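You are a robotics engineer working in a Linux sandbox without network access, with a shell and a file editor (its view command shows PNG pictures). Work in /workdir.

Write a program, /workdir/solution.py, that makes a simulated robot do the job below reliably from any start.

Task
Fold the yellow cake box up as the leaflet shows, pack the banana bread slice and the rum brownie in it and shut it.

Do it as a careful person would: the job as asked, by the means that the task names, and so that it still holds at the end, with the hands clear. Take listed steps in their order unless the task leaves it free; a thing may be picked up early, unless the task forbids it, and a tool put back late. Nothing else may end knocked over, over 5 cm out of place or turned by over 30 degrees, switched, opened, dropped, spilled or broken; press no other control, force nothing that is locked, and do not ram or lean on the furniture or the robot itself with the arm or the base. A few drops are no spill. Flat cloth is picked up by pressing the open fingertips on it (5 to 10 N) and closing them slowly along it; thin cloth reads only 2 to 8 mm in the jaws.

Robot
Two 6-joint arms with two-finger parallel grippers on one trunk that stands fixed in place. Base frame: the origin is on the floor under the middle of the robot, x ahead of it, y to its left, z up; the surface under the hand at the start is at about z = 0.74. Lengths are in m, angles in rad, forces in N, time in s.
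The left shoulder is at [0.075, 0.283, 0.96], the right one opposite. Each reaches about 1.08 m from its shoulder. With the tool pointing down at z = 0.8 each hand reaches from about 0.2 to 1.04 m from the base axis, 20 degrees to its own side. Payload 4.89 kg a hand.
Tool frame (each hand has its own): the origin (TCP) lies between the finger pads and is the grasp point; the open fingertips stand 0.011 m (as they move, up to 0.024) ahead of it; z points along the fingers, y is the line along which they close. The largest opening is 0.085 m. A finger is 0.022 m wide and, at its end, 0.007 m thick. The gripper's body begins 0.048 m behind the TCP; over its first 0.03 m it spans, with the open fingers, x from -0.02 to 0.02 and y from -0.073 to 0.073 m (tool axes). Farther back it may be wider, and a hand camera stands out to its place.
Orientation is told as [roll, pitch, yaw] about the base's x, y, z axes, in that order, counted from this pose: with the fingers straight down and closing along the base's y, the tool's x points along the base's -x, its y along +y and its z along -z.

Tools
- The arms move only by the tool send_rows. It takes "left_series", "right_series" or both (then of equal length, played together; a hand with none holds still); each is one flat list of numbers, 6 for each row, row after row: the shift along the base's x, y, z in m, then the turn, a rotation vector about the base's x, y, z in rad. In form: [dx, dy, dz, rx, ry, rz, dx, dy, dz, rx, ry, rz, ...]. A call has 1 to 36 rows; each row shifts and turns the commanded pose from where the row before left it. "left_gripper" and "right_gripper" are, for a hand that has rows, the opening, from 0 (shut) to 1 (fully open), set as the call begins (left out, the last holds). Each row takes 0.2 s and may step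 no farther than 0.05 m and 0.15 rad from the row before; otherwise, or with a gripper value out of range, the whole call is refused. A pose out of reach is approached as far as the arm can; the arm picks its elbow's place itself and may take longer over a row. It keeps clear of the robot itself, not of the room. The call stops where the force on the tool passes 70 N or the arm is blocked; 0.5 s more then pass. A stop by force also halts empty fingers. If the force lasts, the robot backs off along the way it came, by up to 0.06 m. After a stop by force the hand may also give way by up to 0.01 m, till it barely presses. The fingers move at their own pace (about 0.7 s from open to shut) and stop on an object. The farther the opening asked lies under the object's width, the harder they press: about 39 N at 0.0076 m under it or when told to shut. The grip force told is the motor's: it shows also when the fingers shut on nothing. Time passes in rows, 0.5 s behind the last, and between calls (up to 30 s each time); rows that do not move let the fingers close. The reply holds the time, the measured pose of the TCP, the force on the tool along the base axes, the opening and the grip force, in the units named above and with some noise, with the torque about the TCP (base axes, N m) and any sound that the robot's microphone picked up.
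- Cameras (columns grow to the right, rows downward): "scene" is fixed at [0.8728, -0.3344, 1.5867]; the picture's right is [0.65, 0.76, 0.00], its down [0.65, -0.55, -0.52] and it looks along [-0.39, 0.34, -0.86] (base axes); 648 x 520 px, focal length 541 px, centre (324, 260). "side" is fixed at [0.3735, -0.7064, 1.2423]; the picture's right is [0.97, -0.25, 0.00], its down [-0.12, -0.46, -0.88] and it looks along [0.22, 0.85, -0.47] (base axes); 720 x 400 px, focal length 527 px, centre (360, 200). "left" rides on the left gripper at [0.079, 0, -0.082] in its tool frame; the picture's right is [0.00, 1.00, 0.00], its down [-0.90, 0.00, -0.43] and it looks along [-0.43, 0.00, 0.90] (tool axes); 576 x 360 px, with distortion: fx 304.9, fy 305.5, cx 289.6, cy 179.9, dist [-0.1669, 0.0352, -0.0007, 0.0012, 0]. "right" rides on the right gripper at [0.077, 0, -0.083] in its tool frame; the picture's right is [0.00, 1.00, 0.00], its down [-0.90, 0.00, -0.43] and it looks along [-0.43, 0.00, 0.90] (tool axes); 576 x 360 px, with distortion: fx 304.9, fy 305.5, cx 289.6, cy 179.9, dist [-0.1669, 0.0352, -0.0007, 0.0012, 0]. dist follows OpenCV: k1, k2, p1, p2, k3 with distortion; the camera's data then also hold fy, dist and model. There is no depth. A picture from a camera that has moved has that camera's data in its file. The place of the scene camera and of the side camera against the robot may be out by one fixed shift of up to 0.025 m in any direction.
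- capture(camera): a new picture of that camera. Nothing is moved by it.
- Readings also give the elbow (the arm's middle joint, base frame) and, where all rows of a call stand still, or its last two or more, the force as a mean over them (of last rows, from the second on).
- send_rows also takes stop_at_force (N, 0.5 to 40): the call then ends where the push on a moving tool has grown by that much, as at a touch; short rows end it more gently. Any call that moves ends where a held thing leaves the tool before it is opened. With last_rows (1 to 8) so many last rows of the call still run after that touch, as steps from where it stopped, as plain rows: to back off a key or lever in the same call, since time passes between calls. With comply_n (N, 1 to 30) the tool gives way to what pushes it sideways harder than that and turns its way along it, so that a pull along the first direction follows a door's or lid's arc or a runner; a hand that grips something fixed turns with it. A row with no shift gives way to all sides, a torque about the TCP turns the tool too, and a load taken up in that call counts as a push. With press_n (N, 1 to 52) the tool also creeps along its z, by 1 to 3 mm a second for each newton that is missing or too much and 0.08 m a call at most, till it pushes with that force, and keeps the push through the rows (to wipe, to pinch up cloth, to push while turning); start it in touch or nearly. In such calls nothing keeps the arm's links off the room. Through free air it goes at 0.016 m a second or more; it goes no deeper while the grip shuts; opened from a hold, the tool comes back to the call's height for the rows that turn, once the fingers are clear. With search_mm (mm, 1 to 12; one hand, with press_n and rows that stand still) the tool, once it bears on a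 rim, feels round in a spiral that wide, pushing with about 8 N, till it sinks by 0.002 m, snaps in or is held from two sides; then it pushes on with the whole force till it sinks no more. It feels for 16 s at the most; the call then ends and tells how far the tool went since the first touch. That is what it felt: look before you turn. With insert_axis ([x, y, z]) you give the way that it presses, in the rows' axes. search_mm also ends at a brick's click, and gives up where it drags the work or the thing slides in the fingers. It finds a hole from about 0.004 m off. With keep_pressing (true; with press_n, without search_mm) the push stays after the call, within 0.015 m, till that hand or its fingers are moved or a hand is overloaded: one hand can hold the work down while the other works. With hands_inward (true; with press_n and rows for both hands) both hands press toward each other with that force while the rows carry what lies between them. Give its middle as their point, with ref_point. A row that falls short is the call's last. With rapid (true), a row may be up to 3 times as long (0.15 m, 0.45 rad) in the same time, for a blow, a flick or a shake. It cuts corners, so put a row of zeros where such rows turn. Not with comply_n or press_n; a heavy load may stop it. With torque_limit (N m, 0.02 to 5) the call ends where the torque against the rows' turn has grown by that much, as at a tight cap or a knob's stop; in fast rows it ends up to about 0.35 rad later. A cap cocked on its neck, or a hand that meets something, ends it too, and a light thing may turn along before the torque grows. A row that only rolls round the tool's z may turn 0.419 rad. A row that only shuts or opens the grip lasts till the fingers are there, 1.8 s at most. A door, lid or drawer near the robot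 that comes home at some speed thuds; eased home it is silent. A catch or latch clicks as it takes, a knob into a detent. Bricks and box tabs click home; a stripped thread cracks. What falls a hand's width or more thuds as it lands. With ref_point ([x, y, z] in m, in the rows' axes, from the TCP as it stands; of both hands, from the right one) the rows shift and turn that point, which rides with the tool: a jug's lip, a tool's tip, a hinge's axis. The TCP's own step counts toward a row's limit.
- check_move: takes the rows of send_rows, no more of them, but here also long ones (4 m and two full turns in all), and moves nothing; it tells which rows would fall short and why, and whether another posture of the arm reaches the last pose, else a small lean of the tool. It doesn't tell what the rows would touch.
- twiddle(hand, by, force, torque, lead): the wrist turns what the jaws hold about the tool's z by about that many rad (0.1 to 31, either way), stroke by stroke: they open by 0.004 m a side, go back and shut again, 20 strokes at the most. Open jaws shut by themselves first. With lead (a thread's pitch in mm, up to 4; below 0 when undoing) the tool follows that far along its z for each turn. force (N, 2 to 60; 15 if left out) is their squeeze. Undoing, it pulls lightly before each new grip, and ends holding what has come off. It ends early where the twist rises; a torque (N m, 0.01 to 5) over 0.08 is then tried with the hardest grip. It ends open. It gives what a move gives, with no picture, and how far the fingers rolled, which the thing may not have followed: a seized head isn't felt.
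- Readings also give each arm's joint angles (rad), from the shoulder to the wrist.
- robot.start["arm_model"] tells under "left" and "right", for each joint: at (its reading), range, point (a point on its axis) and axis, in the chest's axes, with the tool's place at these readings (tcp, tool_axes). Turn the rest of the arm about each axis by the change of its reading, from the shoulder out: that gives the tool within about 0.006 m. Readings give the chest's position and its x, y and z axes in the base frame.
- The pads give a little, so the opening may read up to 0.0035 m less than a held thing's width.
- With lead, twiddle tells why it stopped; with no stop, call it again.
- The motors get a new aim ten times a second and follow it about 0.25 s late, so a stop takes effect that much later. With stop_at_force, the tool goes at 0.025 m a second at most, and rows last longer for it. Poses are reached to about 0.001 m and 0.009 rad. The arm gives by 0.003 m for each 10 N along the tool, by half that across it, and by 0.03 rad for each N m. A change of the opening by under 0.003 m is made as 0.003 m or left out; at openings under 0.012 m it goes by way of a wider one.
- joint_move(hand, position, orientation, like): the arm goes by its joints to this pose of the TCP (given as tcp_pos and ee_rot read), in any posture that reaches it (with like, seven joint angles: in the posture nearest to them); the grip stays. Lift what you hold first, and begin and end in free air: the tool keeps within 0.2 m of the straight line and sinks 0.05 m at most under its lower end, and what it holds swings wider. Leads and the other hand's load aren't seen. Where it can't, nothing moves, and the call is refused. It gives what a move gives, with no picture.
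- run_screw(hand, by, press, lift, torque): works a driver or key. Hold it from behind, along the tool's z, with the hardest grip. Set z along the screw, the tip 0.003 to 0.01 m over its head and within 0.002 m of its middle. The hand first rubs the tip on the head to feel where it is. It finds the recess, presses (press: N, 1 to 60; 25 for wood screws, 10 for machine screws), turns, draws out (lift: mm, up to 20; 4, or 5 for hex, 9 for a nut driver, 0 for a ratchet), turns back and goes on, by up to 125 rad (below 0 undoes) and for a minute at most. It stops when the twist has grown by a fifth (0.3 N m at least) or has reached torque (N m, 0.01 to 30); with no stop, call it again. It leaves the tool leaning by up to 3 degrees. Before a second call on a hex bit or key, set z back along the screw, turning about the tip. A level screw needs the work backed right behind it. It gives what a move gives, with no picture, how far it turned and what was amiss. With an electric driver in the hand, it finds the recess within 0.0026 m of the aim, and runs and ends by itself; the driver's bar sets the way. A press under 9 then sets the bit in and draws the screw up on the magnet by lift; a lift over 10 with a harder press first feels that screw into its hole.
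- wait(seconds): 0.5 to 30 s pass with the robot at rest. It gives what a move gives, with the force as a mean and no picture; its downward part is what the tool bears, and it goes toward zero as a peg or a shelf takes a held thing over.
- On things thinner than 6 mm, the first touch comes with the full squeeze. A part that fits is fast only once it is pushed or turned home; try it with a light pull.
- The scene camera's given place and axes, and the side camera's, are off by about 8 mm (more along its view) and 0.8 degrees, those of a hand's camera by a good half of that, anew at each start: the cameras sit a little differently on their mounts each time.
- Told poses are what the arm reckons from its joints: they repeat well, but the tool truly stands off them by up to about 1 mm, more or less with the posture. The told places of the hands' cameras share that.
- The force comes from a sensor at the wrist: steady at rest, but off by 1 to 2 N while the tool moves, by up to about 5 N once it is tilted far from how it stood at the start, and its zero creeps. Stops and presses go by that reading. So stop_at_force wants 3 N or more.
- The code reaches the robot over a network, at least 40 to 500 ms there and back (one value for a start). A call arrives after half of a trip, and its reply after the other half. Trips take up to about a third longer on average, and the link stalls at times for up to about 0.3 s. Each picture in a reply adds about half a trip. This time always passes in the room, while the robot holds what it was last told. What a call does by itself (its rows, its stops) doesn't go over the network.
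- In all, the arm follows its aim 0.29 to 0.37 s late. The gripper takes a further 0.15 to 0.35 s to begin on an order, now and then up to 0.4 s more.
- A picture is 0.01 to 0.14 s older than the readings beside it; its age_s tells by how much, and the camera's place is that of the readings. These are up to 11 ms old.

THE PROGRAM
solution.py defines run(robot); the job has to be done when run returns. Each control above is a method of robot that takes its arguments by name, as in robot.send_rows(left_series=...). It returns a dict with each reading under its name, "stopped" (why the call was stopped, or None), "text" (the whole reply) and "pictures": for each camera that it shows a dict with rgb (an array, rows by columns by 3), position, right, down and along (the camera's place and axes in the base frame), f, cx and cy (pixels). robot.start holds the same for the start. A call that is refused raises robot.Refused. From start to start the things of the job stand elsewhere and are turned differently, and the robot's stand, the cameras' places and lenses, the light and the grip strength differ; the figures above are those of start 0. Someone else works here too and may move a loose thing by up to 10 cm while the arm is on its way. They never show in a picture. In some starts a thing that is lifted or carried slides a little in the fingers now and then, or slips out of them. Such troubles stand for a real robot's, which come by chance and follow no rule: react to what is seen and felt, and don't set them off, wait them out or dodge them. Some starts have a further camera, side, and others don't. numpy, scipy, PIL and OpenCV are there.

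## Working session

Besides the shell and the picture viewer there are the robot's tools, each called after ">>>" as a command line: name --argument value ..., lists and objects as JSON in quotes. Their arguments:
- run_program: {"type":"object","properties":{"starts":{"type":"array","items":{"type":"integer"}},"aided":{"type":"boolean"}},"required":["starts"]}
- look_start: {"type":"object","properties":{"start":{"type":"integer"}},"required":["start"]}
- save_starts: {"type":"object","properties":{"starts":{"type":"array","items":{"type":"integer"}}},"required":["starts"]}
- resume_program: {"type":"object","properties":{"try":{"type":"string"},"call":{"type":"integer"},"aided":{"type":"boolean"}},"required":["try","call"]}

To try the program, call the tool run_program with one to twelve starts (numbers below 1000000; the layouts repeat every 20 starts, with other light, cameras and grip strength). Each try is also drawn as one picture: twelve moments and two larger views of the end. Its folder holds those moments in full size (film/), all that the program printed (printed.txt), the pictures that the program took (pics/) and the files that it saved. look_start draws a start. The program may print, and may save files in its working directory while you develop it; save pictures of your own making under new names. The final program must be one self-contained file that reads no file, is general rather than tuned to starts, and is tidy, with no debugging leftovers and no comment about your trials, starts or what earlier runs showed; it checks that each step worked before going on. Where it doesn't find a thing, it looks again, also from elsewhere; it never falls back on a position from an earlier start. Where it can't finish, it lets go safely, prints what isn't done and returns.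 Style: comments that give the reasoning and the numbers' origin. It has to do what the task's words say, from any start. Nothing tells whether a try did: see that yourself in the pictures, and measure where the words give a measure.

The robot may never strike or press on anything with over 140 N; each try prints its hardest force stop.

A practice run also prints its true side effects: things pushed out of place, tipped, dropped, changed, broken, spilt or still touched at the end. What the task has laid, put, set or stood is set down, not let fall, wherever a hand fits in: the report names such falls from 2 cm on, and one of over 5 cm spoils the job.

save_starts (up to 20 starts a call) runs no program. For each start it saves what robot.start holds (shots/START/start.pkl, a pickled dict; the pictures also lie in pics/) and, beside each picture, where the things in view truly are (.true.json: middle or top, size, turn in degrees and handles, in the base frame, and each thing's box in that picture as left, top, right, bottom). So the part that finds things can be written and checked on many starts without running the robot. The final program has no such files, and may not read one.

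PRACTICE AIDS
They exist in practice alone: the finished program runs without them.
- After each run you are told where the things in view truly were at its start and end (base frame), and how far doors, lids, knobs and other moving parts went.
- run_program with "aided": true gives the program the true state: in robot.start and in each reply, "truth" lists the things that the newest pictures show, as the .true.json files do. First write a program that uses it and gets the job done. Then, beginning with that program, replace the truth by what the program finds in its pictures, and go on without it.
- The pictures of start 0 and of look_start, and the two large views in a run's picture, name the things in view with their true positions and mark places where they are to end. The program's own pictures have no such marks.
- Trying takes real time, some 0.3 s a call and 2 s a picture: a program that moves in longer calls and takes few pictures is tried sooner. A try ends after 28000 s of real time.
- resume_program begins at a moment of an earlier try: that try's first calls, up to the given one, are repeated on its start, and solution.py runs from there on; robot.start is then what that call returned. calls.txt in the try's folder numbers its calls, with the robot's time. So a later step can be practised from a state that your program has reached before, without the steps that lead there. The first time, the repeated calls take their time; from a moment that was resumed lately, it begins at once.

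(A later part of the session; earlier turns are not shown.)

```bash
cd /workdir && wc -l src/*.py && cat src/g_job.py
```

```text
   59 src/a_base.py
   77 src/b_model.py
  153 src/c_view.py
  100 src/d_table.py
  103 src/d_u_cakes.py
  132 src/e_arms.py
  126 src/f_shapes.py
  479 src/g_job.py
 1229 total
# ---------------------------------------------------------------- the job

# The fingers need 31 mm of bare table outside an edge that they scoop. Nearer than x = 415 the
# wrist meets the trunk while it rolls the front wall; beyond 510 the flap is out of reach.
ROOM = {hand: Need((380, 640), ((-38, 163 * s), (38, 163 * s))) for hand, s in SIGN.items()}
ROOM['front'] = Need((415, 640), ((-182, -28), (-182, 28)))
ROOM['flap'] = Need((380, 510), ((317, -58), (317, 0)))
ROOM.update({hand + ' wing': Need((380, 510), ((165, 151 * s), (225, 151 * s))) for hand, s in SIGN.items()})


class Job:
    def __init__(self, robot):
        self.arms = Arms(robot)
        self.mounts = {hand: np.zeros(6) for hand in HANDS}
        self.place = vec(480, 0, 0)  # only where the search looks first
        self.angles = {}  # the panels that are folded, and by how much
        self.clearance = None  # the map of the free table
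        self.views = []  # the newest pictures of the whole box
        self.speckles = {}  # each cake's pattern, once it was seen
        self.misplaced = {}  # where a cake lies in the box, if not rightly

    # ---- moving and looking, in the box frame

    def go(self, hand, *poses, grip=None, **options):
        self.arms.move({hand: [pose.placed(self.place) for pose in poses]},
                       None if grip is None else {hand: grip}, **options)

    def force(self, hand):
        return self.arms.force(hand) @ rz(self.place[2])

    def picture(self, hand):
        return View(self.arms.robot.capture(camera=hand)['pictures'][hand], self.mounts[hand])

    def view_from(self, hand, eye, heading, lean):
        self.go(hand, tool_at(eye, facing(heading, lean), CAMERA), grip=OPEN, rest=1)
        return self.picture(hand)

    def stand_back(self, y=260):
        """Both hands high up beside the box, their cameras looking in."""
        self.arms.lift(HANDS, 130)
        level = vec(*self.place[:2], np.clip(self.place[2], -15, 15))
        self.arms.move({hand: [tool_at((30, y * s, 390), facing(90 * s), CAMERA).placed(level)]
                        for hand, s in SIGN.items()}, dict.fromkeys(HANDS, OPEN), rest=1)

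    def steady_panels(self):
        """The panels whose place follows from the box's alone."""
        flat = [name for name in PANELS if name != 'floor' and not folded(name, outline(name, 0), self.angles)[:, 2].any()]
        return flat + (['rim', 'left side', 'right side'] if 'inner' in self.angles else [])

    def locate(self, least=0.5):
        """Find the box anew, wherever it has got to; at least that share of its edges has to fit."""
        for y in (260, 200, 340):
            self.stand_back(y)
            views = [self.picture(hand) for hand in HANDS]
            place, share = fit_box(views, self.place, self.angles, self.steady_panels())
            if share < 0.6:
                place = search_box(views, self.place, self.angles, np.arange(-75.0, 76, 3))
                place, share = fit_box(views, place, self.angles, self.steady_panels(), (14, 8, 4))
            if share > least:
                self.place, self.views = place, views
                return
        raise Failed('the box is not to be seen')

    def recognise(self, states):
        """Take on the one of these sets of angles that suits the newest pictures of the whole box."""
        self.angles.update(min(states, key=lambda state: sum(
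            mismatch(view, self.place, {**self.angles, **state}) for view in self.views)))

    def measure(self, name, most=120):
        """A panel's angle, good to about 10 degrees."""
        self.recognise([{name: angle} for angle in range(1, most, 4)])
        return self.angles[name]

    def ensure(self, what, action, done):
        """Do a step, and look whether it is done. Each step may be begun anew from wherever it broke off."""
        for _ in range(4):
            try:
                action()
            except Failed as failure:
                print(f'{what}: {failure}')
            self.locate()
            if done():
                return
            print(f'{what}: not yet done')
            self.clearance = None  # something may have been moved into the way
        raise Failed(what)

    def survey(self):
        """Map the table. While the blank is flat, also set the cameras' mounts right: views of the
        same edges from three sides tell a camera's error from the box's place."""
        mounts = [] if self.angles else list(self.mounts.values())
        for _ in range(3):
            for mount in mounts:
                mount[:] = 0
            self.locate(0.25 if mounts else 0.5)
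            views = list(self.views)
            for hand, s in SIGN.items():
                self.go(OTHER[hand], tool_at((0, -430 * s, 400), facing(-90 * s), CAMERA))
                views += [self.view_from(hand, (40, 190 * s, 300), 90 * s, 12),
                          self.view_from(hand, (-70, 30 * s, 330), 180, 0),
                          self.view_from(hand, (60, -90 * s, 340), -100 * s, -5)]
                self.go(hand, *(tool_at((0, 260 * s, 400), facing(heading), CAMERA) for heading in (180, 90 * s)))
            place, share = fit_box(views, self.place, self.angles, self.steady_panels(), (14, 8, 4, 3), mounts)
            if share > (0.75 if mounts else 0.5):
                self.place, self.clearance = place, clearance_map(views, place, self.angles)
                return
        raise Failed('the pictures of the box do not agree')

    def look_again(self, hand, names=None, angles=None):
        """Measure the box from the working hand's side, now that the other hand holds it."""
        view = self.view_from(hand, (40, 190 * SIGN[hand], 300), 90 * SIGN[hand], 12)
        place, share = fit_box([view], self.place, angles or self.angles, names or self.steady_panels())
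        if share < 0.45:
            raise Failed('the box is not where it was')
        self.place = place

    def hold(self, hand, pose, force=25):
        """25 N keep the box from sliding under the other hand's 10 N."""
        self.go(hand, pose.up(110), pose.up(60), grip=0, rest=2)
        self.go(hand, pose.up(10), step=5, rest=2, wary=True)
        free = self.force(hand)
        self.go(hand, pose.up(-4), step=4, rest=2)
        if (self.force(hand) - free)[2] < 2:
            raise Failed('the box is not under the hand')
        self.arms.press(hand, force)

    # ---- making room

    def make_room(self, *needs):
        """Slide the box until the first of these needs is met."""
        if self.clearance is None:
            self.survey()
        needs = [ROOM[name] for name in needs]
        footprint = np.concatenate([folded(name, rim_samples(name, 14)[0], self.angles) for name in PANELS])
        footprint = footprint[(footprint[:, 2] < 12) | (footprint[:, 0] > 80), :2]
        for _ in range(4):
            now = needs[0].shortfall(self.clearance, self.place, footprint, 1)[0]
            if now == 0:
                return
            goal = choose_place(self.clearance, self.place, footprint, needs)
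            if needs[0].shortfall(self.clearance, goal, footprint, 1)[0] > now - 1:
                return
            self.slide(goal)
            self.locate()

    def slide(self, goal):
        """Drag the box under both hands' fingertips. A panel rubs on the table at its corners, so
        only fingers near opposite corners of the blank have the leverage to turn it."""
        far = 'left' if self.place[2] + goal[2] > 0 else 'right'
        s = SIGN[far]
        near_spot = (-25, -45 * s, CARD) if self.angles else (-58, -70 * s, CARD)
        fingers = {far: leaning_tip((232, 55 * s, CARD), 90 * s, 0 if self.place[0] > 540 else 8),
                   OTHER[far]: leaning_tip(near_spot, -90 * s, 8)}
        start = self.place
        # The fingers' give swallows the first 3 mm.
        goal = goal + np.append(3 * (goal - start)[:2] / max(np.linalg.norm((goal - start)[:2]), 3), 0)
        self.arms.move({hand: [pose.up(z).placed(start) for z in (110, 60)] for hand, pose in fingers.items()},
                       dict.fromkeys(HANDS, 0), rest=2)
        self.arms.move({hand: [pose.up(8).placed(start)] for hand, pose in fingers.items()}, step=5, wary=True)
        self.arms.move({hand: [pose.up(-5.5).placed(start)] for hand, pose in fingers.items()}, step=3, rest=2)
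        self.arms.move({hand: [pose.up(-5.5).placed(start + k * (goal - start)) for k in (0.25, 0.5, 0.75, 1)]
                        for hand, pose in fingers.items()}, step=6, rest=1)
        self.place = goal

    # ---- folding

    def get_under(self, hand, scoop):
        self.go(hand, scoop.beside(4, 110), scoop.beside(4, 8), grip=scoop.opening, rest=2)
        free = self.force(hand)
        self.go(hand, scoop.beside(4, -2), step=3, rest=3)
        if (self.force(hand) - free)[2] > 13:
            raise Failed('the finger came down on something other than the table')
        touch = scoop.beside(4, 0)
        scoop.crease[2] = np.clip(self.arms.pose(hand).at[2] - TABLE - touch.at[2], -2, 1.5)
        outward = rz(scoop.heading)[:, 0]
        self.go(hand, *(scoop.beside(gap) for gap in (2, 0, -1.5, -scoop.bite)), rest=3)
        for _ in range(3):
            push = (self.force(hand) - free) @ outward
            if 7 < push < 14:
                break
            scoop.length -= np.clip((10 - push) / 3.5, -2, 2)
            self.go(hand, scoop.beside(-scoop.bite), rest=3)
        self.go(hand, *scoop.slip_under(), rest=1)

    def fold_side(self, hand):
        s = SIGN[hand]
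        self.make_room(hand, OTHER[hand], 'front')
        self.hold(OTHER[hand], leaning_tip((0, -15 * s, CARD), -90 * s, 20))
        self.look_again(hand)
        scoop = Scoop((0, 86.5 * s), 90 * s, 45.3, 50, -s)
        self.get_under(hand, scoop)
        # A crease keeps half of its fold at once, and 0.59 of it when it is held for a while.
        self.go(hand, *scoop.arc(145), rest=1)
        self.arms.wait(12)
        self.go(hand, *scoop.back(145, 60))
        self.angles[hand + ' side'] = 82

    def fold_ears(self, hand):
        self.hold(OTHER[hand], leaning_tip((0, -25 * SIGN[hand], CARD), -90 * SIGN[hand], 22))
        self.look_again(hand)
        # The front ear must lie close to the front wall, or the inner wall sweeps it into the box.
        for end, name, angle, seconds, kept in ((-1, 'front', 155, 0, 80), (1, 'back', 160, 12, 93)):
            start = behind_ear(hand, end, -28)
            self.go(hand, start.up(70), start, grip=0, step=25)
            self.go(hand, *(behind_ear(hand, end, a) for a in np.linspace(-28, angle, 20)[1:]), rest=2)
            if seconds:
                self.arms.wait(seconds)
            self.go(hand, *(behind_ear(hand, end, a) for a in np.linspace(angle, 55, 6)[1:]),
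                    behind_ear(hand, end, 55).up(70), step=25)
            self.angles[f'{hand} {name} ear'] = kept

    def raise_front(self):
        self.make_room('front')
        self.hold('left', leaning_tip((30, 12, CARD), 90, 25))
        self.look_again('right')
        scoop = Scoop((-71.5, 0), 180, 95.3, 30)
        self.get_under('right', scoop)
        self.go('right', *scoop.arc(95), rest=1)
        self.go('right', *scoop.back(95, 36), scoop.at(36).shift(-20, 0, 0), scoop.at(36).shift(-20, 0, 80))
        self.angles['front'] = 46

    def roll_front(self):
        """Roll the inner wall over the ears until its tabs click into the floor's slots."""
        self.hold('left', leaning_tip((30, 12, CARD), 90, 25))
        self.look_again('right')
        # Pushed as a whole, the roll would give at the rim's first crease and drag the ears in. So
        # the second crease is bent first, between the jaws; a crease that was bent once stays softer.
        self.go('right', fork(46, 48, 65).up(50), fork(46, 48, 65), grip=50)
        self.go('right', fork(46, 48), step=15, rest=1)
        self.go('right', fork(46, 48), grip=5, rest=5)
        bends = vec((46, 48), (30, 85), (18, 105), (14, 115), (14, 122))
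        self.go('right', *(fork(*b) for b in np.concatenate(np.linspace(bends[:-1], bends[1:], 5, axis=1)[:, 1:])), rest=10)
        self.go('right', *(fork(*b) for b in np.linspace((14, 122), (42, 92), 7)[1:]), rest=1)
        self.go('right', fork(42, 92), grip=45, rest=4)
        self.go('right', fork(42, 92, 55))

        def push(front, rim, inner, lean):
            return across(on_panel('inner', -157.3, front=front, rim=rim, inner=inner), lean, 45, -1)

        self.go('right', push(30, 0, 45, 42).up(40), push(30, 0, 45, 42))
        for bend in ((45, 0, 50, 42), (58, 2, 56, 42), (70, 4, 62, 42), (80, 6, 68, 40), (88, 8, 72, 35), (89, 12, 88, 22),
                     (89, 25, 90, 8), (89, 33, 90, 3), (89, 42, 90, 0), (89, 50, 90, 0), (89, 60, 90, 0)):
            self.go('right', push(*bend), step=5, swing=4, rest=2)
        for opening, x, z in ((30, -58, 20), (20, -63, 16), (14, -66, 14)):
            self.go('right', across((x, z), 0, opening), grip=opening, step=3, rest=4)
        # The pinch leaves the roll a little high; pressed down, its tabs find the slots.
        self.arms.lift(['left'], 100)
        rim = leaning_tip((-68, 62, 54), 90, 38)
        self.go('left', rim.up(30), rim.up(6))
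        self.go('left', rim.up(-2), step=3, rest=1)
        self.arms.press('left', 40)
        self.go('right', across((-68.2, 14), 0, 10), grip=0, rest=4)
        self.go('right', across((-68, 14), 0, 25), grip=25, rest=4)
        self.angles.update({name: 90 for name in PANELS if name in self.angles or name in ('rim', 'inner')})

    def hold_rim(self):
        """Raising the lid tips the tray, so it is held at its far end, and harder."""
        self.hold('left', tool_at((-73, 20, 48.2), rx(-18) @ facing(180, 16), (-6, 4, 24)), 40)

    def hold_lid(self, hand, x, y):
        """Press the lid down to the table; the tray rocks up meanwhile."""
        def on_lid(angle):
            return leaning_tip(folded('lid', (x, y, CARD), {'back': angle}), 90 * SIGN[hand], 20)

        self.go(hand, on_lid(40).up(70), on_lid(40), grip=0)
        self.go(hand, *(on_lid(angle) for angle in (30, 20, 10, 5)), step=8)
        self.go(hand, on_lid(0).up(-1), step=4)
        self.arms.press(hand, 25)

    def look_at_lid(self, hand):
        flat = [name for name in ('lid', 'flap', 'left wing', 'right wing') if name == 'lid' or name not in self.angles]
        self.look_again(hand, flat, {**self.angles, 'back': 0, 'lid': 0})

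    def fold_back(self):
        """Fold the back wall up, then lay the lid down again: its wings and flap are folded on the table."""
        self.make_room('flap', 'right wing', 'left wing')
        self.hold_rim()
        self.look_again('right')
        scoop = Scoop((71.7, -30), 0, 214.8, 30)
        self.get_under('right', scoop)
        self.go('right', *scoop.arc(108, 5)[::2], rest=1)
        self.go('right', *scoop.back(108, 45, 5), scoop.at(45, 5).shift(15, 0, 0), scoop.at(45, 5).shift(15, 0, 110))

        def before_lid(back):
            return tool_at(folded('lid', (142, -30, CARD), {'back': back}), facing(180, 10), FAR_EDGE)

        self.go('right', before_lid(66).up(200), before_lid(66), grip=0)
        self.go('right', *(before_lid(back) for back in np.linspace(66, 0, 12)), step=8, rest=20)
        self.go('right', *(before_lid(back) for back in (15, 30, 45)))
        self.angles.update(back=6, lid=7)

    def fold_flap(self):
        self.make_room('flap', 'right wing', 'left wing')
        self.hold_lid('left', 180, 40)
        self.look_at_lid('right')
        scoop = Scoop((249.6, -30), 0, 36.9, 30)
        self.get_under('right', scoop)
        # Only just folded: the flap's spring is what later holds the lid shut.
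        self.go('right', *scoop.arc(97, 3), rest=1)
        self.go('right', *scoop.back(97, 35, 3))
        self.angles['flap'] = 49

    def fold_wing(self, hand):
        s = SIGN[hand]
        self.make_room(hand + ' wing', OTHER[hand] + ' wing', 'flap')
        self.hold_lid(OTHER[hand], 185, -30 * s)
        self.look_at_lid(hand)
        scoop = Scoop((195, 82 * s), 90 * s, 37.3, 30, -s)
        self.get_under(hand, scoop)
        # Kept at a little over 90 degrees, a wing finds its way inside the tray's side by itself.
        self.go(hand, *scoop.arc(166), rest=1)
        self.arms.wait(12)
        self.go(hand, *scoop.back(166, 70))
        self.angles[hand + ' wing'] = 96

    def raise_lid(self):
        self.hold_rim()
        self.look_again('right')
        path = [behind_lid(back, 7 + back / 20, 49) for back in np.linspace(0, 90, 19)]
        self.go('right', path[0].shift(12, 0, 130), path[0].shift(12, 0, 0), grip=0)
        self.go('right', *path, behind_lid(90, 30), behind_lid(90, 50, x=227), step=20, rest=25)
        self.go('right', *(behind_lid(back, 0.4 * back, 49) for back in np.linspace(90, 40, 6)),
                behind_lid(40, 16, 49).shift(15, 0, 60))
        self.angles.update(back=47, lid=25)

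    def shut_lid(self):
        self.hold('left', tool_at((-69, 78, 48), ry(-25) @ facing(90, 20), (11, 3, 24)))
        self.look_again('right')
        start = over_lid(45, 25).shift(15, 0, 0)
        self.go('right', start.up(70), start, grip=CAGE)
        self.go('right', *(over_lid(back, 0.42 * back + 6) for back in np.linspace(45, 90, 8)))
        self.go('right', over_lid(90, 48), over_lid(90, 56, 234.6), step=10, rest=2)
        free = self.force('right')
        for x, z, lean in TUCK:
            self.go('right', across((x, z), lean, CAGE, 1, CAGE_Y), step=4, swing=3, rest=2)
            # The lid comes down under 5 N, unless its flap stands on the rim.
            if lean == 1 and (self.force('right') - free)[2] > 9:
                raise Failed('the flap has caught on the rim')
        self.arms.wait(4)
        self.angles.update(back=88, lid=92, flap=88)

    def is_shut(self):
        """The lid either springs back, or it stays where its flap holds it."""
        self.recognise([dict(back=back, lid=lid, flap=50) for back in range(40, 90, 8) for lid in range(20, 80, 10)]
                       + [dict(back=87, lid=lid, flap=88) for lid in range(72, 94, 3)])
        return self.angles['lid'] > 88

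    # ---- packing

    def park(self, hand):
        self.go(hand, tool_at((30, 400 * SIGN[hand], 390), facing(90 * SIGN[hand]), CAMERA))

    def look_down_on(self, hand, cake, point):
        """Measure a cake near this point of the box frame. From straight above, its own sides don't
        hide its outline. Once it was seen, its speckles tell its place more surely still."""
        self.park(OTHER[hand])
        self.go(hand, tool_at((*point[:2], 330), facing(90 * SIGN[hand], -15), CAMERA))
        view = self.view_from(hand, (*point[:2], 230), 90 * SIGN[hand], -15)
        near = on_table(self.place, point) * (1, 1, 0)
        spot = cake.track(self.speckles[cake], view, near, 65, 180) if cake in self.speckles else None
        if spot is None:
            ground = CARD if in_tray(point) else BOARD
            spot = cake.find(view, near, 65, ground)
            if spot is not None:
                self.speckles[cake] = cake.speckles(view, spot, ground)
        return spot

    def find_cake(self, cake):
        """Look beside the box, then over it and farther afield. Returns the nearer hand and the cake's place."""
        if cake in self.misplaced:
            return cake.hand, self.misplaced.pop(cake)
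        for x, y in ((20, 380), (-20, 160), (190, 330), (-100, 400)):
            for hand in (cake.hand, OTHER[cake.hand]):
                s = SIGN[hand]
                view = self.view_from(hand, (x, y * s, 330), 90 * s, -5)
                spot = cake.find(view, on_table(self.place, (x, (y - 120) * s, 0)), 260, BOARD)
                if spot is not None and 250 < spot[0] < 820 and spot[1] * s > -150:
                    spot = self.look_down_on(hand, cake, in_frame(self.place, (*spot[:2], TABLE)))
                    if spot is not None:
                        return hand, spot
                    self.arms.lift([hand], 220)
                self.park(hand)
        raise Failed(f'the {cake.name} is not to be seen')

    def take(self, hand, cake, spot):
        """Close the jaws round the cake. Returns their pose."""
        self.arms.move({hand: [around(hand, spot, 120), around(hand, spot, 60)]}, {hand: 64}, rest=1)
        self.arms.move({hand: [around(hand, spot, 35)]}, step=5, rest=1, wary=True)
        # Each finger has 7 mm of room. Along the cake, the slanting view is unsure by 6 mm where it lies lower.
        seen = cake.track(self.speckles[cake], self.picture(hand), spot, 12, 6)
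        if seen is None or np.any(np.abs(in_frame(spot, (*seen[:2], TABLE))[:2]) > (9, 4)):
            raise Failed(f'the {cake.name} is not where it was')
        self.arms.move({hand: [around(hand, spot, 10)]}, step=5, rest=3, wary=True)
        # The fingertips, 3 mm higher while they are this far open, feel whether the cake lies on its board.
        ground, free = CARD, self.arms.force(hand)
        if not in_tray(in_frame(self.place, (*spot[:2], TABLE))):
            self.arms.move({hand: [around(hand, spot, -0.7)]}, step=4, rest=3)
            ground = BOARD if (self.arms.force(hand) - free)[2] > 3 else 0
        grip = around(hand, spot, ground + 3)
        self.arms.move({hand: [grip]}, step=4, rest=2)
        self.arms.move({hand: [grip]}, {hand: GENTLE}, rest=5)
        return grip

    def set_down(self, hand, pose):
        self.arms.move({hand: [pose.up(10)]}, step=10)
        self.arms.move({hand: [pose]}, step=3, rest=1)
        self.arms.move({hand: [pose]}, {hand: 56}, rest=4)
        self.arms.move({hand: [pose.up(70)]}, step=12)

    def pack(self, cake):
        hand, spot = self.find_cake(cake)
        grip = self.take(hand, cake, spot)
        taken = self.picture(hand)
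        seat = tool_at((1.5, cake.seat, CARD + 2.5), facing(180 if cake is BREAD else 90 * SIGN[hand]),
                       (0, 0, tip_ahead(GENTLE)))
        # It is carried just high enough to clear the tray's walls, 48 mm, and round the raised lid.
        way = [around(hand, spot, 58), seat.up(53).placed(self.place)]
        x, y, _ = in_frame(self.place, grip.at)
        if x > 75:
            wide = np.sign(y) * max(abs(y), 170) - cake.seat
            way[1:1] = [way[0].shift(*rz(self.place[2]) @ (0, wide + cake.seat - y, 0)),
                        seat.shift(0, wide, 53).placed(self.place)]
        try:
            for k, pose in enumerate(way):
                self.arms.move({hand: [pose]}, step=20 if k else 10, rest=1)
                if not still_held(taken, self.picture(hand)):
                    raise Failed(f'the {cake.name} has slipped out')
            if fit_box([self.picture(OTHER[hand])], self.place, self.angles, self.steady_panels(), (4,))[1] < 0.2:
                raise Failed('the box is not where it was')
        except Failed:
            if still_held(taken, self.picture(hand)):
                self.arms.move({hand: way[k::-1]}, step=20)
                self.set_down(hand, grip)
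            raise
        self.set_down(hand, seat.placed(self.place))

    def packed(self, cake):
        """Whether the cake lies on the box's floor, clear of where the flap and the wings come down."""
        spot = self.look_down_on(cake.hand, cake, (0, cake.seat / 2, 0))
        if spot is None:
            return False
        corners = in_frame(self.place, on_table(spot, vec((1, 1, 0), (1, -1, 0), (-1, 1, 0), (-1, -1, 0)) * cake.size / 2))
        if np.all(np.abs(corners[:, :2] - (1.5, 0)) < (56, 75)):
            return True
        self.misplaced[cake] = spot
        return False


def steps(job):
    """The leaflet's steps: their names, how they are done and how they are checked."""
    for hand in ('right', 'left'):
        yield f'fold the {hand} side', partial(job.fold_side, hand), lambda: job.measure(hand + ' side') > 68
    for hand in HANDS:
        yield (f'fold the {hand} ears', partial(job.fold_ears, hand),
               lambda: min(job.measure(f'{hand} {end} ear') for end in ('front', 'back')) > 60)
    yield 'raise the front wall', job.raise_front, lambda: job.measure('front') > 34
    yield 'roll the front wall', job.roll_front, lambda: job.arms.clicks >= 2
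    yield 'fold the back wall', job.fold_back, lambda: 'lid' in job.angles and job.measure('back', 60) < 30
    yield 'fold the flap', job.fold_flap, lambda: job.measure('flap') > 30
    for hand in ('right', 'left'):
        yield f'fold the {hand} wing', partial(job.fold_wing, hand), lambda: job.measure(hand + ' wing') > 80
    yield 'raise the lid', job.raise_lid, lambda: job.measure('back', 80) > 34
    for cake in (BREAD, BROWNIE):
        yield f'pack the {cake.name}', partial(job.pack, cake), partial(job.packed, cake)
    yield 'shut the lid', job.shut_lid, job.is_shut


def run(robot):
    job = Job(robot)
    pending = [what for what, _, _ in steps(job)]
    try:
        job.survey()
        for step in steps(job):
            job.ensure(*step)
            pending.pop(0)
    except Failed as failure:
        print(f'Giving up: {failure}. Not done:', ', '.join(pending))
        with suppress(Failed):
            job.arms.lift(HANDS, 150)
```

```bash
cd /workdir && cat src/a_base.py src/b_model.py src/e_arms.py
```

```text
"""Fold the yellow cake box, pack the two cakes and shut it.

Lengths are in mm and angles in degrees; they become m and rad only at the robot's interface.
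The box frame has its origin on the table under the middle of the box's floor, x toward the
lid, y to the left and z up.
"""
import re
from contextlib import suppress
from functools import partial

import cv2
import numpy as np
from scipy.optimize import least_squares
from scipy.spatial.transform import Rotation

HANDS = ('left', 'right')
SIGN = {'left': 1, 'right': -1}
OTHER = {'left': 'right', 'right': 'left'}
TABLE = 740.0


class Failed(Exception):
    """A step that could not be done."""


# ---------------------------------------------------------------- geometry

def vec(*values):
    return np.array(values, float)


def cos_sin(angle):
    return np.cos(np.radians(angle)), np.sin(np.radians(angle))


def turn(axis, angle):
    return Rotation.from_rotvec(np.radians(angle) * np.asarray(axis, float)).as_matrix()


def rx(angle):
    return turn((1, 0, 0), angle)


def ry(angle):
    return turn((0, 1, 0), angle)


def rz(angle):
    return turn((0, 0, 1), angle)


def on_table(place, points):
    """Points of a frame that lies on the table at place = (x, y, yaw), in the base frame."""
    return np.asarray(points, float) @ rz(place[2]).T + (place[0], place[1], TABLE)


def in_frame(place, points):
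    """The reverse of on_table."""
    return (np.asarray(points, float) - (place[0], place[1], TABLE)) @ rz(place[2])

# ---------------------------------------------------------------- the blank

CARD = 3.0


def both_halves(left_half):
    return left_half + [(x, -y) for x, y in left_half[::-1]]


# Each panel of the flat blank: the panel it hangs on, a point of its crease, the direction
# (degrees) in which it leads away from the crease, and its outline. Measured on the blank.
PANELS = {
    'floor': (None, (0, 0), 0, both_halves([(-71.5, 86.5), (71.7, 86.5)])),
    'front': ('floor', (-71.5, 0), 180, both_halves([(-116.7, 88), (-71.5, 88)])),
    'rim': ('front', (-116.7, 0), 180, both_halves([(-123.3, 83.7), (-115.2, 83.7)])),  # with the fold's outer corner
    'inner': ('rim', (-123.3, 0), 180, both_halves(
        [(-166.8, 30), (-169.6, 32), (-169.6, 65), (-166.8, 67), (-166.8, 81.4), (-123.3, 83.7)])),
    'back': ('floor', (71.7, 0), 0, both_halves([(71.7, 88), (116.6, 88)])),
    'lid': ('back', (116.6, 0), 0, both_halves([(116.6, 82), (249.6, 82)])),
    'flap': ('lid', (249.6, 0), 0, both_halves([(249.6, 77.5), (286.5, 65.5)])),
}
for _side, _s in SIGN.items():
    for _name, _parent, (_x, _y), _heading, _outline in (
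            ('side', 'floor', (0, 86.5), 90, [(-68.2, 86.5), (-68.2, 131.8), (68.2, 131.8), (68.2, 86.5)]),
            ('front ear', _side + ' side', (-68.2, 110), 180,
             [(-68.2, 89), (-127.4, 89), (-127.4, 120.5), (-105, 130.1), (-68.2, 130.1)]),
            ('back ear', _side + ' side', (68.2, 110), 0,
             [(68.2, 130.1), (99, 130.1), (119.7, 120.2), (119.7, 89), (68.2, 89)]),
            ('wing', 'lid', (186, 82), 90,
             [(121, 82), (130, 98.5), (144, 109.5), (164, 119.3), (228.5, 119.3), (243.5, 82)])):
        PANELS[f'{_side} {_name}'] = (_parent, (_x, _s * _y), _s * _heading,
                                      [(x, _s * y) for x, y in _outline][::_s])


def folded(name, points, angles):
    """Where points of a panel (x, y on the flat blank, z from its underside) are in the box frame."""
    points = np.asarray(points, float)
    while name != 'floor':
        parent, (x, y), heading, _ = PANELS[name]
        if angles.get(name):
            c, s = cos_sin(heading)
            crease = vec(x, y, CARD / 2)
            points = (points - crease) @ turn((s, -c, 0), angles[name]).T + crease
        name = parent
    return points


def in_tray(point):
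    return np.all(np.abs(point[:2]) < PANELS['floor'][3][1])


def outline(name, z=CARD):
    return np.array([(x, y, z) for x, y in PANELS[name][3]])


def faces(place, angles):
    """Both faces of every panel in the base frame, with points enough to follow a lens's distortion."""
    for name in PANELS:
        for z in (0, CARD):
            corners = outline(name, z)
            ring = np.linspace(corners, np.roll(corners, -1, 0), 5, axis=1).reshape(-1, 3)
            yield on_table(place, folded(name, ring, angles))


def rim_samples(name, spacing=5.0):
    """Points along a panel's outline, clear of its corners, and the outward normals there."""
    corners = outline(name)
    points, normals = [], []
    for a, b in zip(corners, np.roll(corners, -1, 0)):
        length = np.linalg.norm(b - a)
        along = (b - a) / length
        for s in np.arange(3.0, length - 2.9, spacing):
            points.append(a + s * along)
            normals.append((-along[1], along[0], 0))
    return np.array(points), np.array(normals)

# ---------------------------------------------------------------- the arms

class Pose:
    """A place of the TCP and the tool's axes."""

    def __init__(self, at, axes):
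        self.at, self.axes = np.asarray(at, float), axes

    def shift(self, dx, dy, dz):
        return Pose(self.at + (dx, dy, dz), self.axes)

    def up(self, dz):
        return self.shift(0, 0, dz)

    def placed(self, place):
        return Pose(on_table(place, self.at), rz(place[2]) @ self.axes)

    def turn_to(self, other):
        return np.degrees(Rotation.from_matrix(other.axes @ self.axes.T).as_rotvec())

    def toward(self, other, share):
        return Pose(self.at + share * (other.at - self.at), turn(self.turn_to(other), share) @ self.axes)


def facing(heading, lean=0):
    """Fingers down, the camera's side toward the heading, and the wrist leaning that way."""
    return rz(heading) @ ry(lean) @ np.diag([1.0, -1.0, -1.0])


def tool_at(point, axes, spot):
    """The pose that brings this spot of the tool frame to the point."""
    return Pose(vec(*point) - axes @ vec(*spot), axes)


def tip_ahead(opening):
    """How far the fingertips stand ahead of the TCP: they swing on links 57 mm long."""
    return 24 - 56.85 + np.sqrt(57.15 ** 2 - (opening / 2 - 5.9) ** 2)


# Spots of the shut fingers, 22 mm wide, and of the camera in the tool frame.
TIP = (0, 0, 24)
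CAMERA_EDGE = (11, 0, 24)
FAR_EDGE = (-11, 0, 24)
CAMERA = (78, 0, -82)
OPEN = 85


class Arms:
    """Turns paths of poses in the base frame into the robot's rows."""

    def __init__(self, robot):
        self.robot = robot
        self.reply = robot.start
        self.aim = {hand: self.pose(hand) for hand in HANDS}
        self.clicks = 0

    def pose(self, hand):
        axes = Rotation.from_euler('xyz', self.reply[hand + '_ee_rot']).as_matrix() @ facing(180)
        return Pose(vec(*self.reply[hand + '_tcp_pos']) * 1000, axes)

    def force(self, hand):
        return vec(*self.reply.get(hand + '_mean force', self.reply[hand + '_ft_force']))

    def note(self, reply):
        self.reply = reply
        self.clicks += sum(line.count('click') for line in reply['text'].splitlines() if 'heard' in line)

    def wait(self, seconds):
        self.note(self.robot.wait(seconds=seconds))

    def move(self, paths, grips=None, step=40, swing=8, rest=0, wary=False):
        """Take each hand through its poses, by at most step mm and swing degrees a row, then stand
        for rest rows. grips are openings, set as the move begins. A wary move is slow and fails at a touch."""
        rows = {}
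        for hand in paths:
            # Presses and stops shift the robot's aim; an unloaded hand stands where it is aimed.
            if np.linalg.norm(self.force(hand)) < 3.2:
                self.aim[hand] = self.pose(hand)
            rows[hand] = [self.aim[hand]]
        for leg in range(max(map(len, paths.values()))):
            ends = {hand: (rows[hand][-1], path[min(leg, len(path) - 1)]) for hand, path in paths.items()}
            count = int(np.ceil(max(max(np.linalg.norm(b.at - a.at) / step, np.linalg.norm(a.turn_to(b)) / swing, 1)
                                    for a, b in ends.values())))
            for hand, (a, b) in ends.items():
                rows[hand] += [a.toward(b, (k + 1) / count) for k in range(count)]
        rows = {hand: poses[1:] + poses[-1:] * rest for hand, poses in rows.items()}
        orders = {hand + '_gripper': float(np.clip(opening / OPEN, 0, 1)) for hand, opening in (grips or {}).items()}
        guard = {'stop_at_force': 7} if wary else {}
        while any(rows.values()):
            done = self.send({hand: poses[:36] for hand, poses in rows.items()}, {**orders, **guard})
            rows, orders = {hand: poses[done:] for hand, poses in rows.items()}, {}

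    def send(self, rows, orders):
        """One call; returns how many of its rows were done."""
        for hand, poses in rows.items():
            steps = [(*(b.at - a.at) / 1000, *np.radians(a.turn_to(b))) for a, b in zip([self.aim[hand]] + poses, poses)]
            orders = {**orders, hand + '_series': np.ravel(steps).tolist()}
        try:
            self.note(self.robot.send_rows(**orders))
        except self.robot.Refused as refusal:
            raise Failed(str(refusal))
        stopped = self.reply['stopped']
        for hand, poses in rows.items():
            # The arm gives 1 mm for 3 N, so under load it may rightly stand short of its aim.
            short = np.linalg.norm(self.pose(hand).at - poses[-1].at) > 8 + np.linalg.norm(self.force(hand)) / 2
            self.aim[hand] = self.pose(hand) if stopped or short else poses[-1]
            if short and not stopped:
                raise Failed(f'the {hand} hand could not reach its place')
        if not stopped:
            return 36
        if 'held thing' not in stopped:
            raise Failed(stopped)
        # That stop also comes when fingers merely slide off the card. Cakes are watched by the camera.
        return max(1, int(re.search(r'row (\d+)', stopped).group(1)) - 1)

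    def press(self, hand, force):
        """Press down with this force, and keep it up until the hand is moved again."""
        for _ in range(4):
            self.note(self.robot.send_rows(**{hand + '_series': [0.0] * 42}, press_n=force, keep_pressing=True,
                                           insert_axis=[0, 0, -1]))
            if not self.reply['stopped'] and self.force(hand)[2] > 0.6 * force:
                return
        raise Failed(f'the {hand} hand found nothing firm to press on')

    def lift(self, hands, height):
        """Straight up from wherever the hands stand, to at least this height over the table."""
        for hand in hands:
            self.aim[hand] = self.pose(hand).up(-self.force(hand)[2] / 3)
        self.move({hand: [self.pose(hand).up(max(TABLE + height - self.pose(hand).at[2], 15))] for hand in hands},
                  step=30, rest=1)
        for hand in hands:
            self.aim[hand] = self.pose(hand)
```

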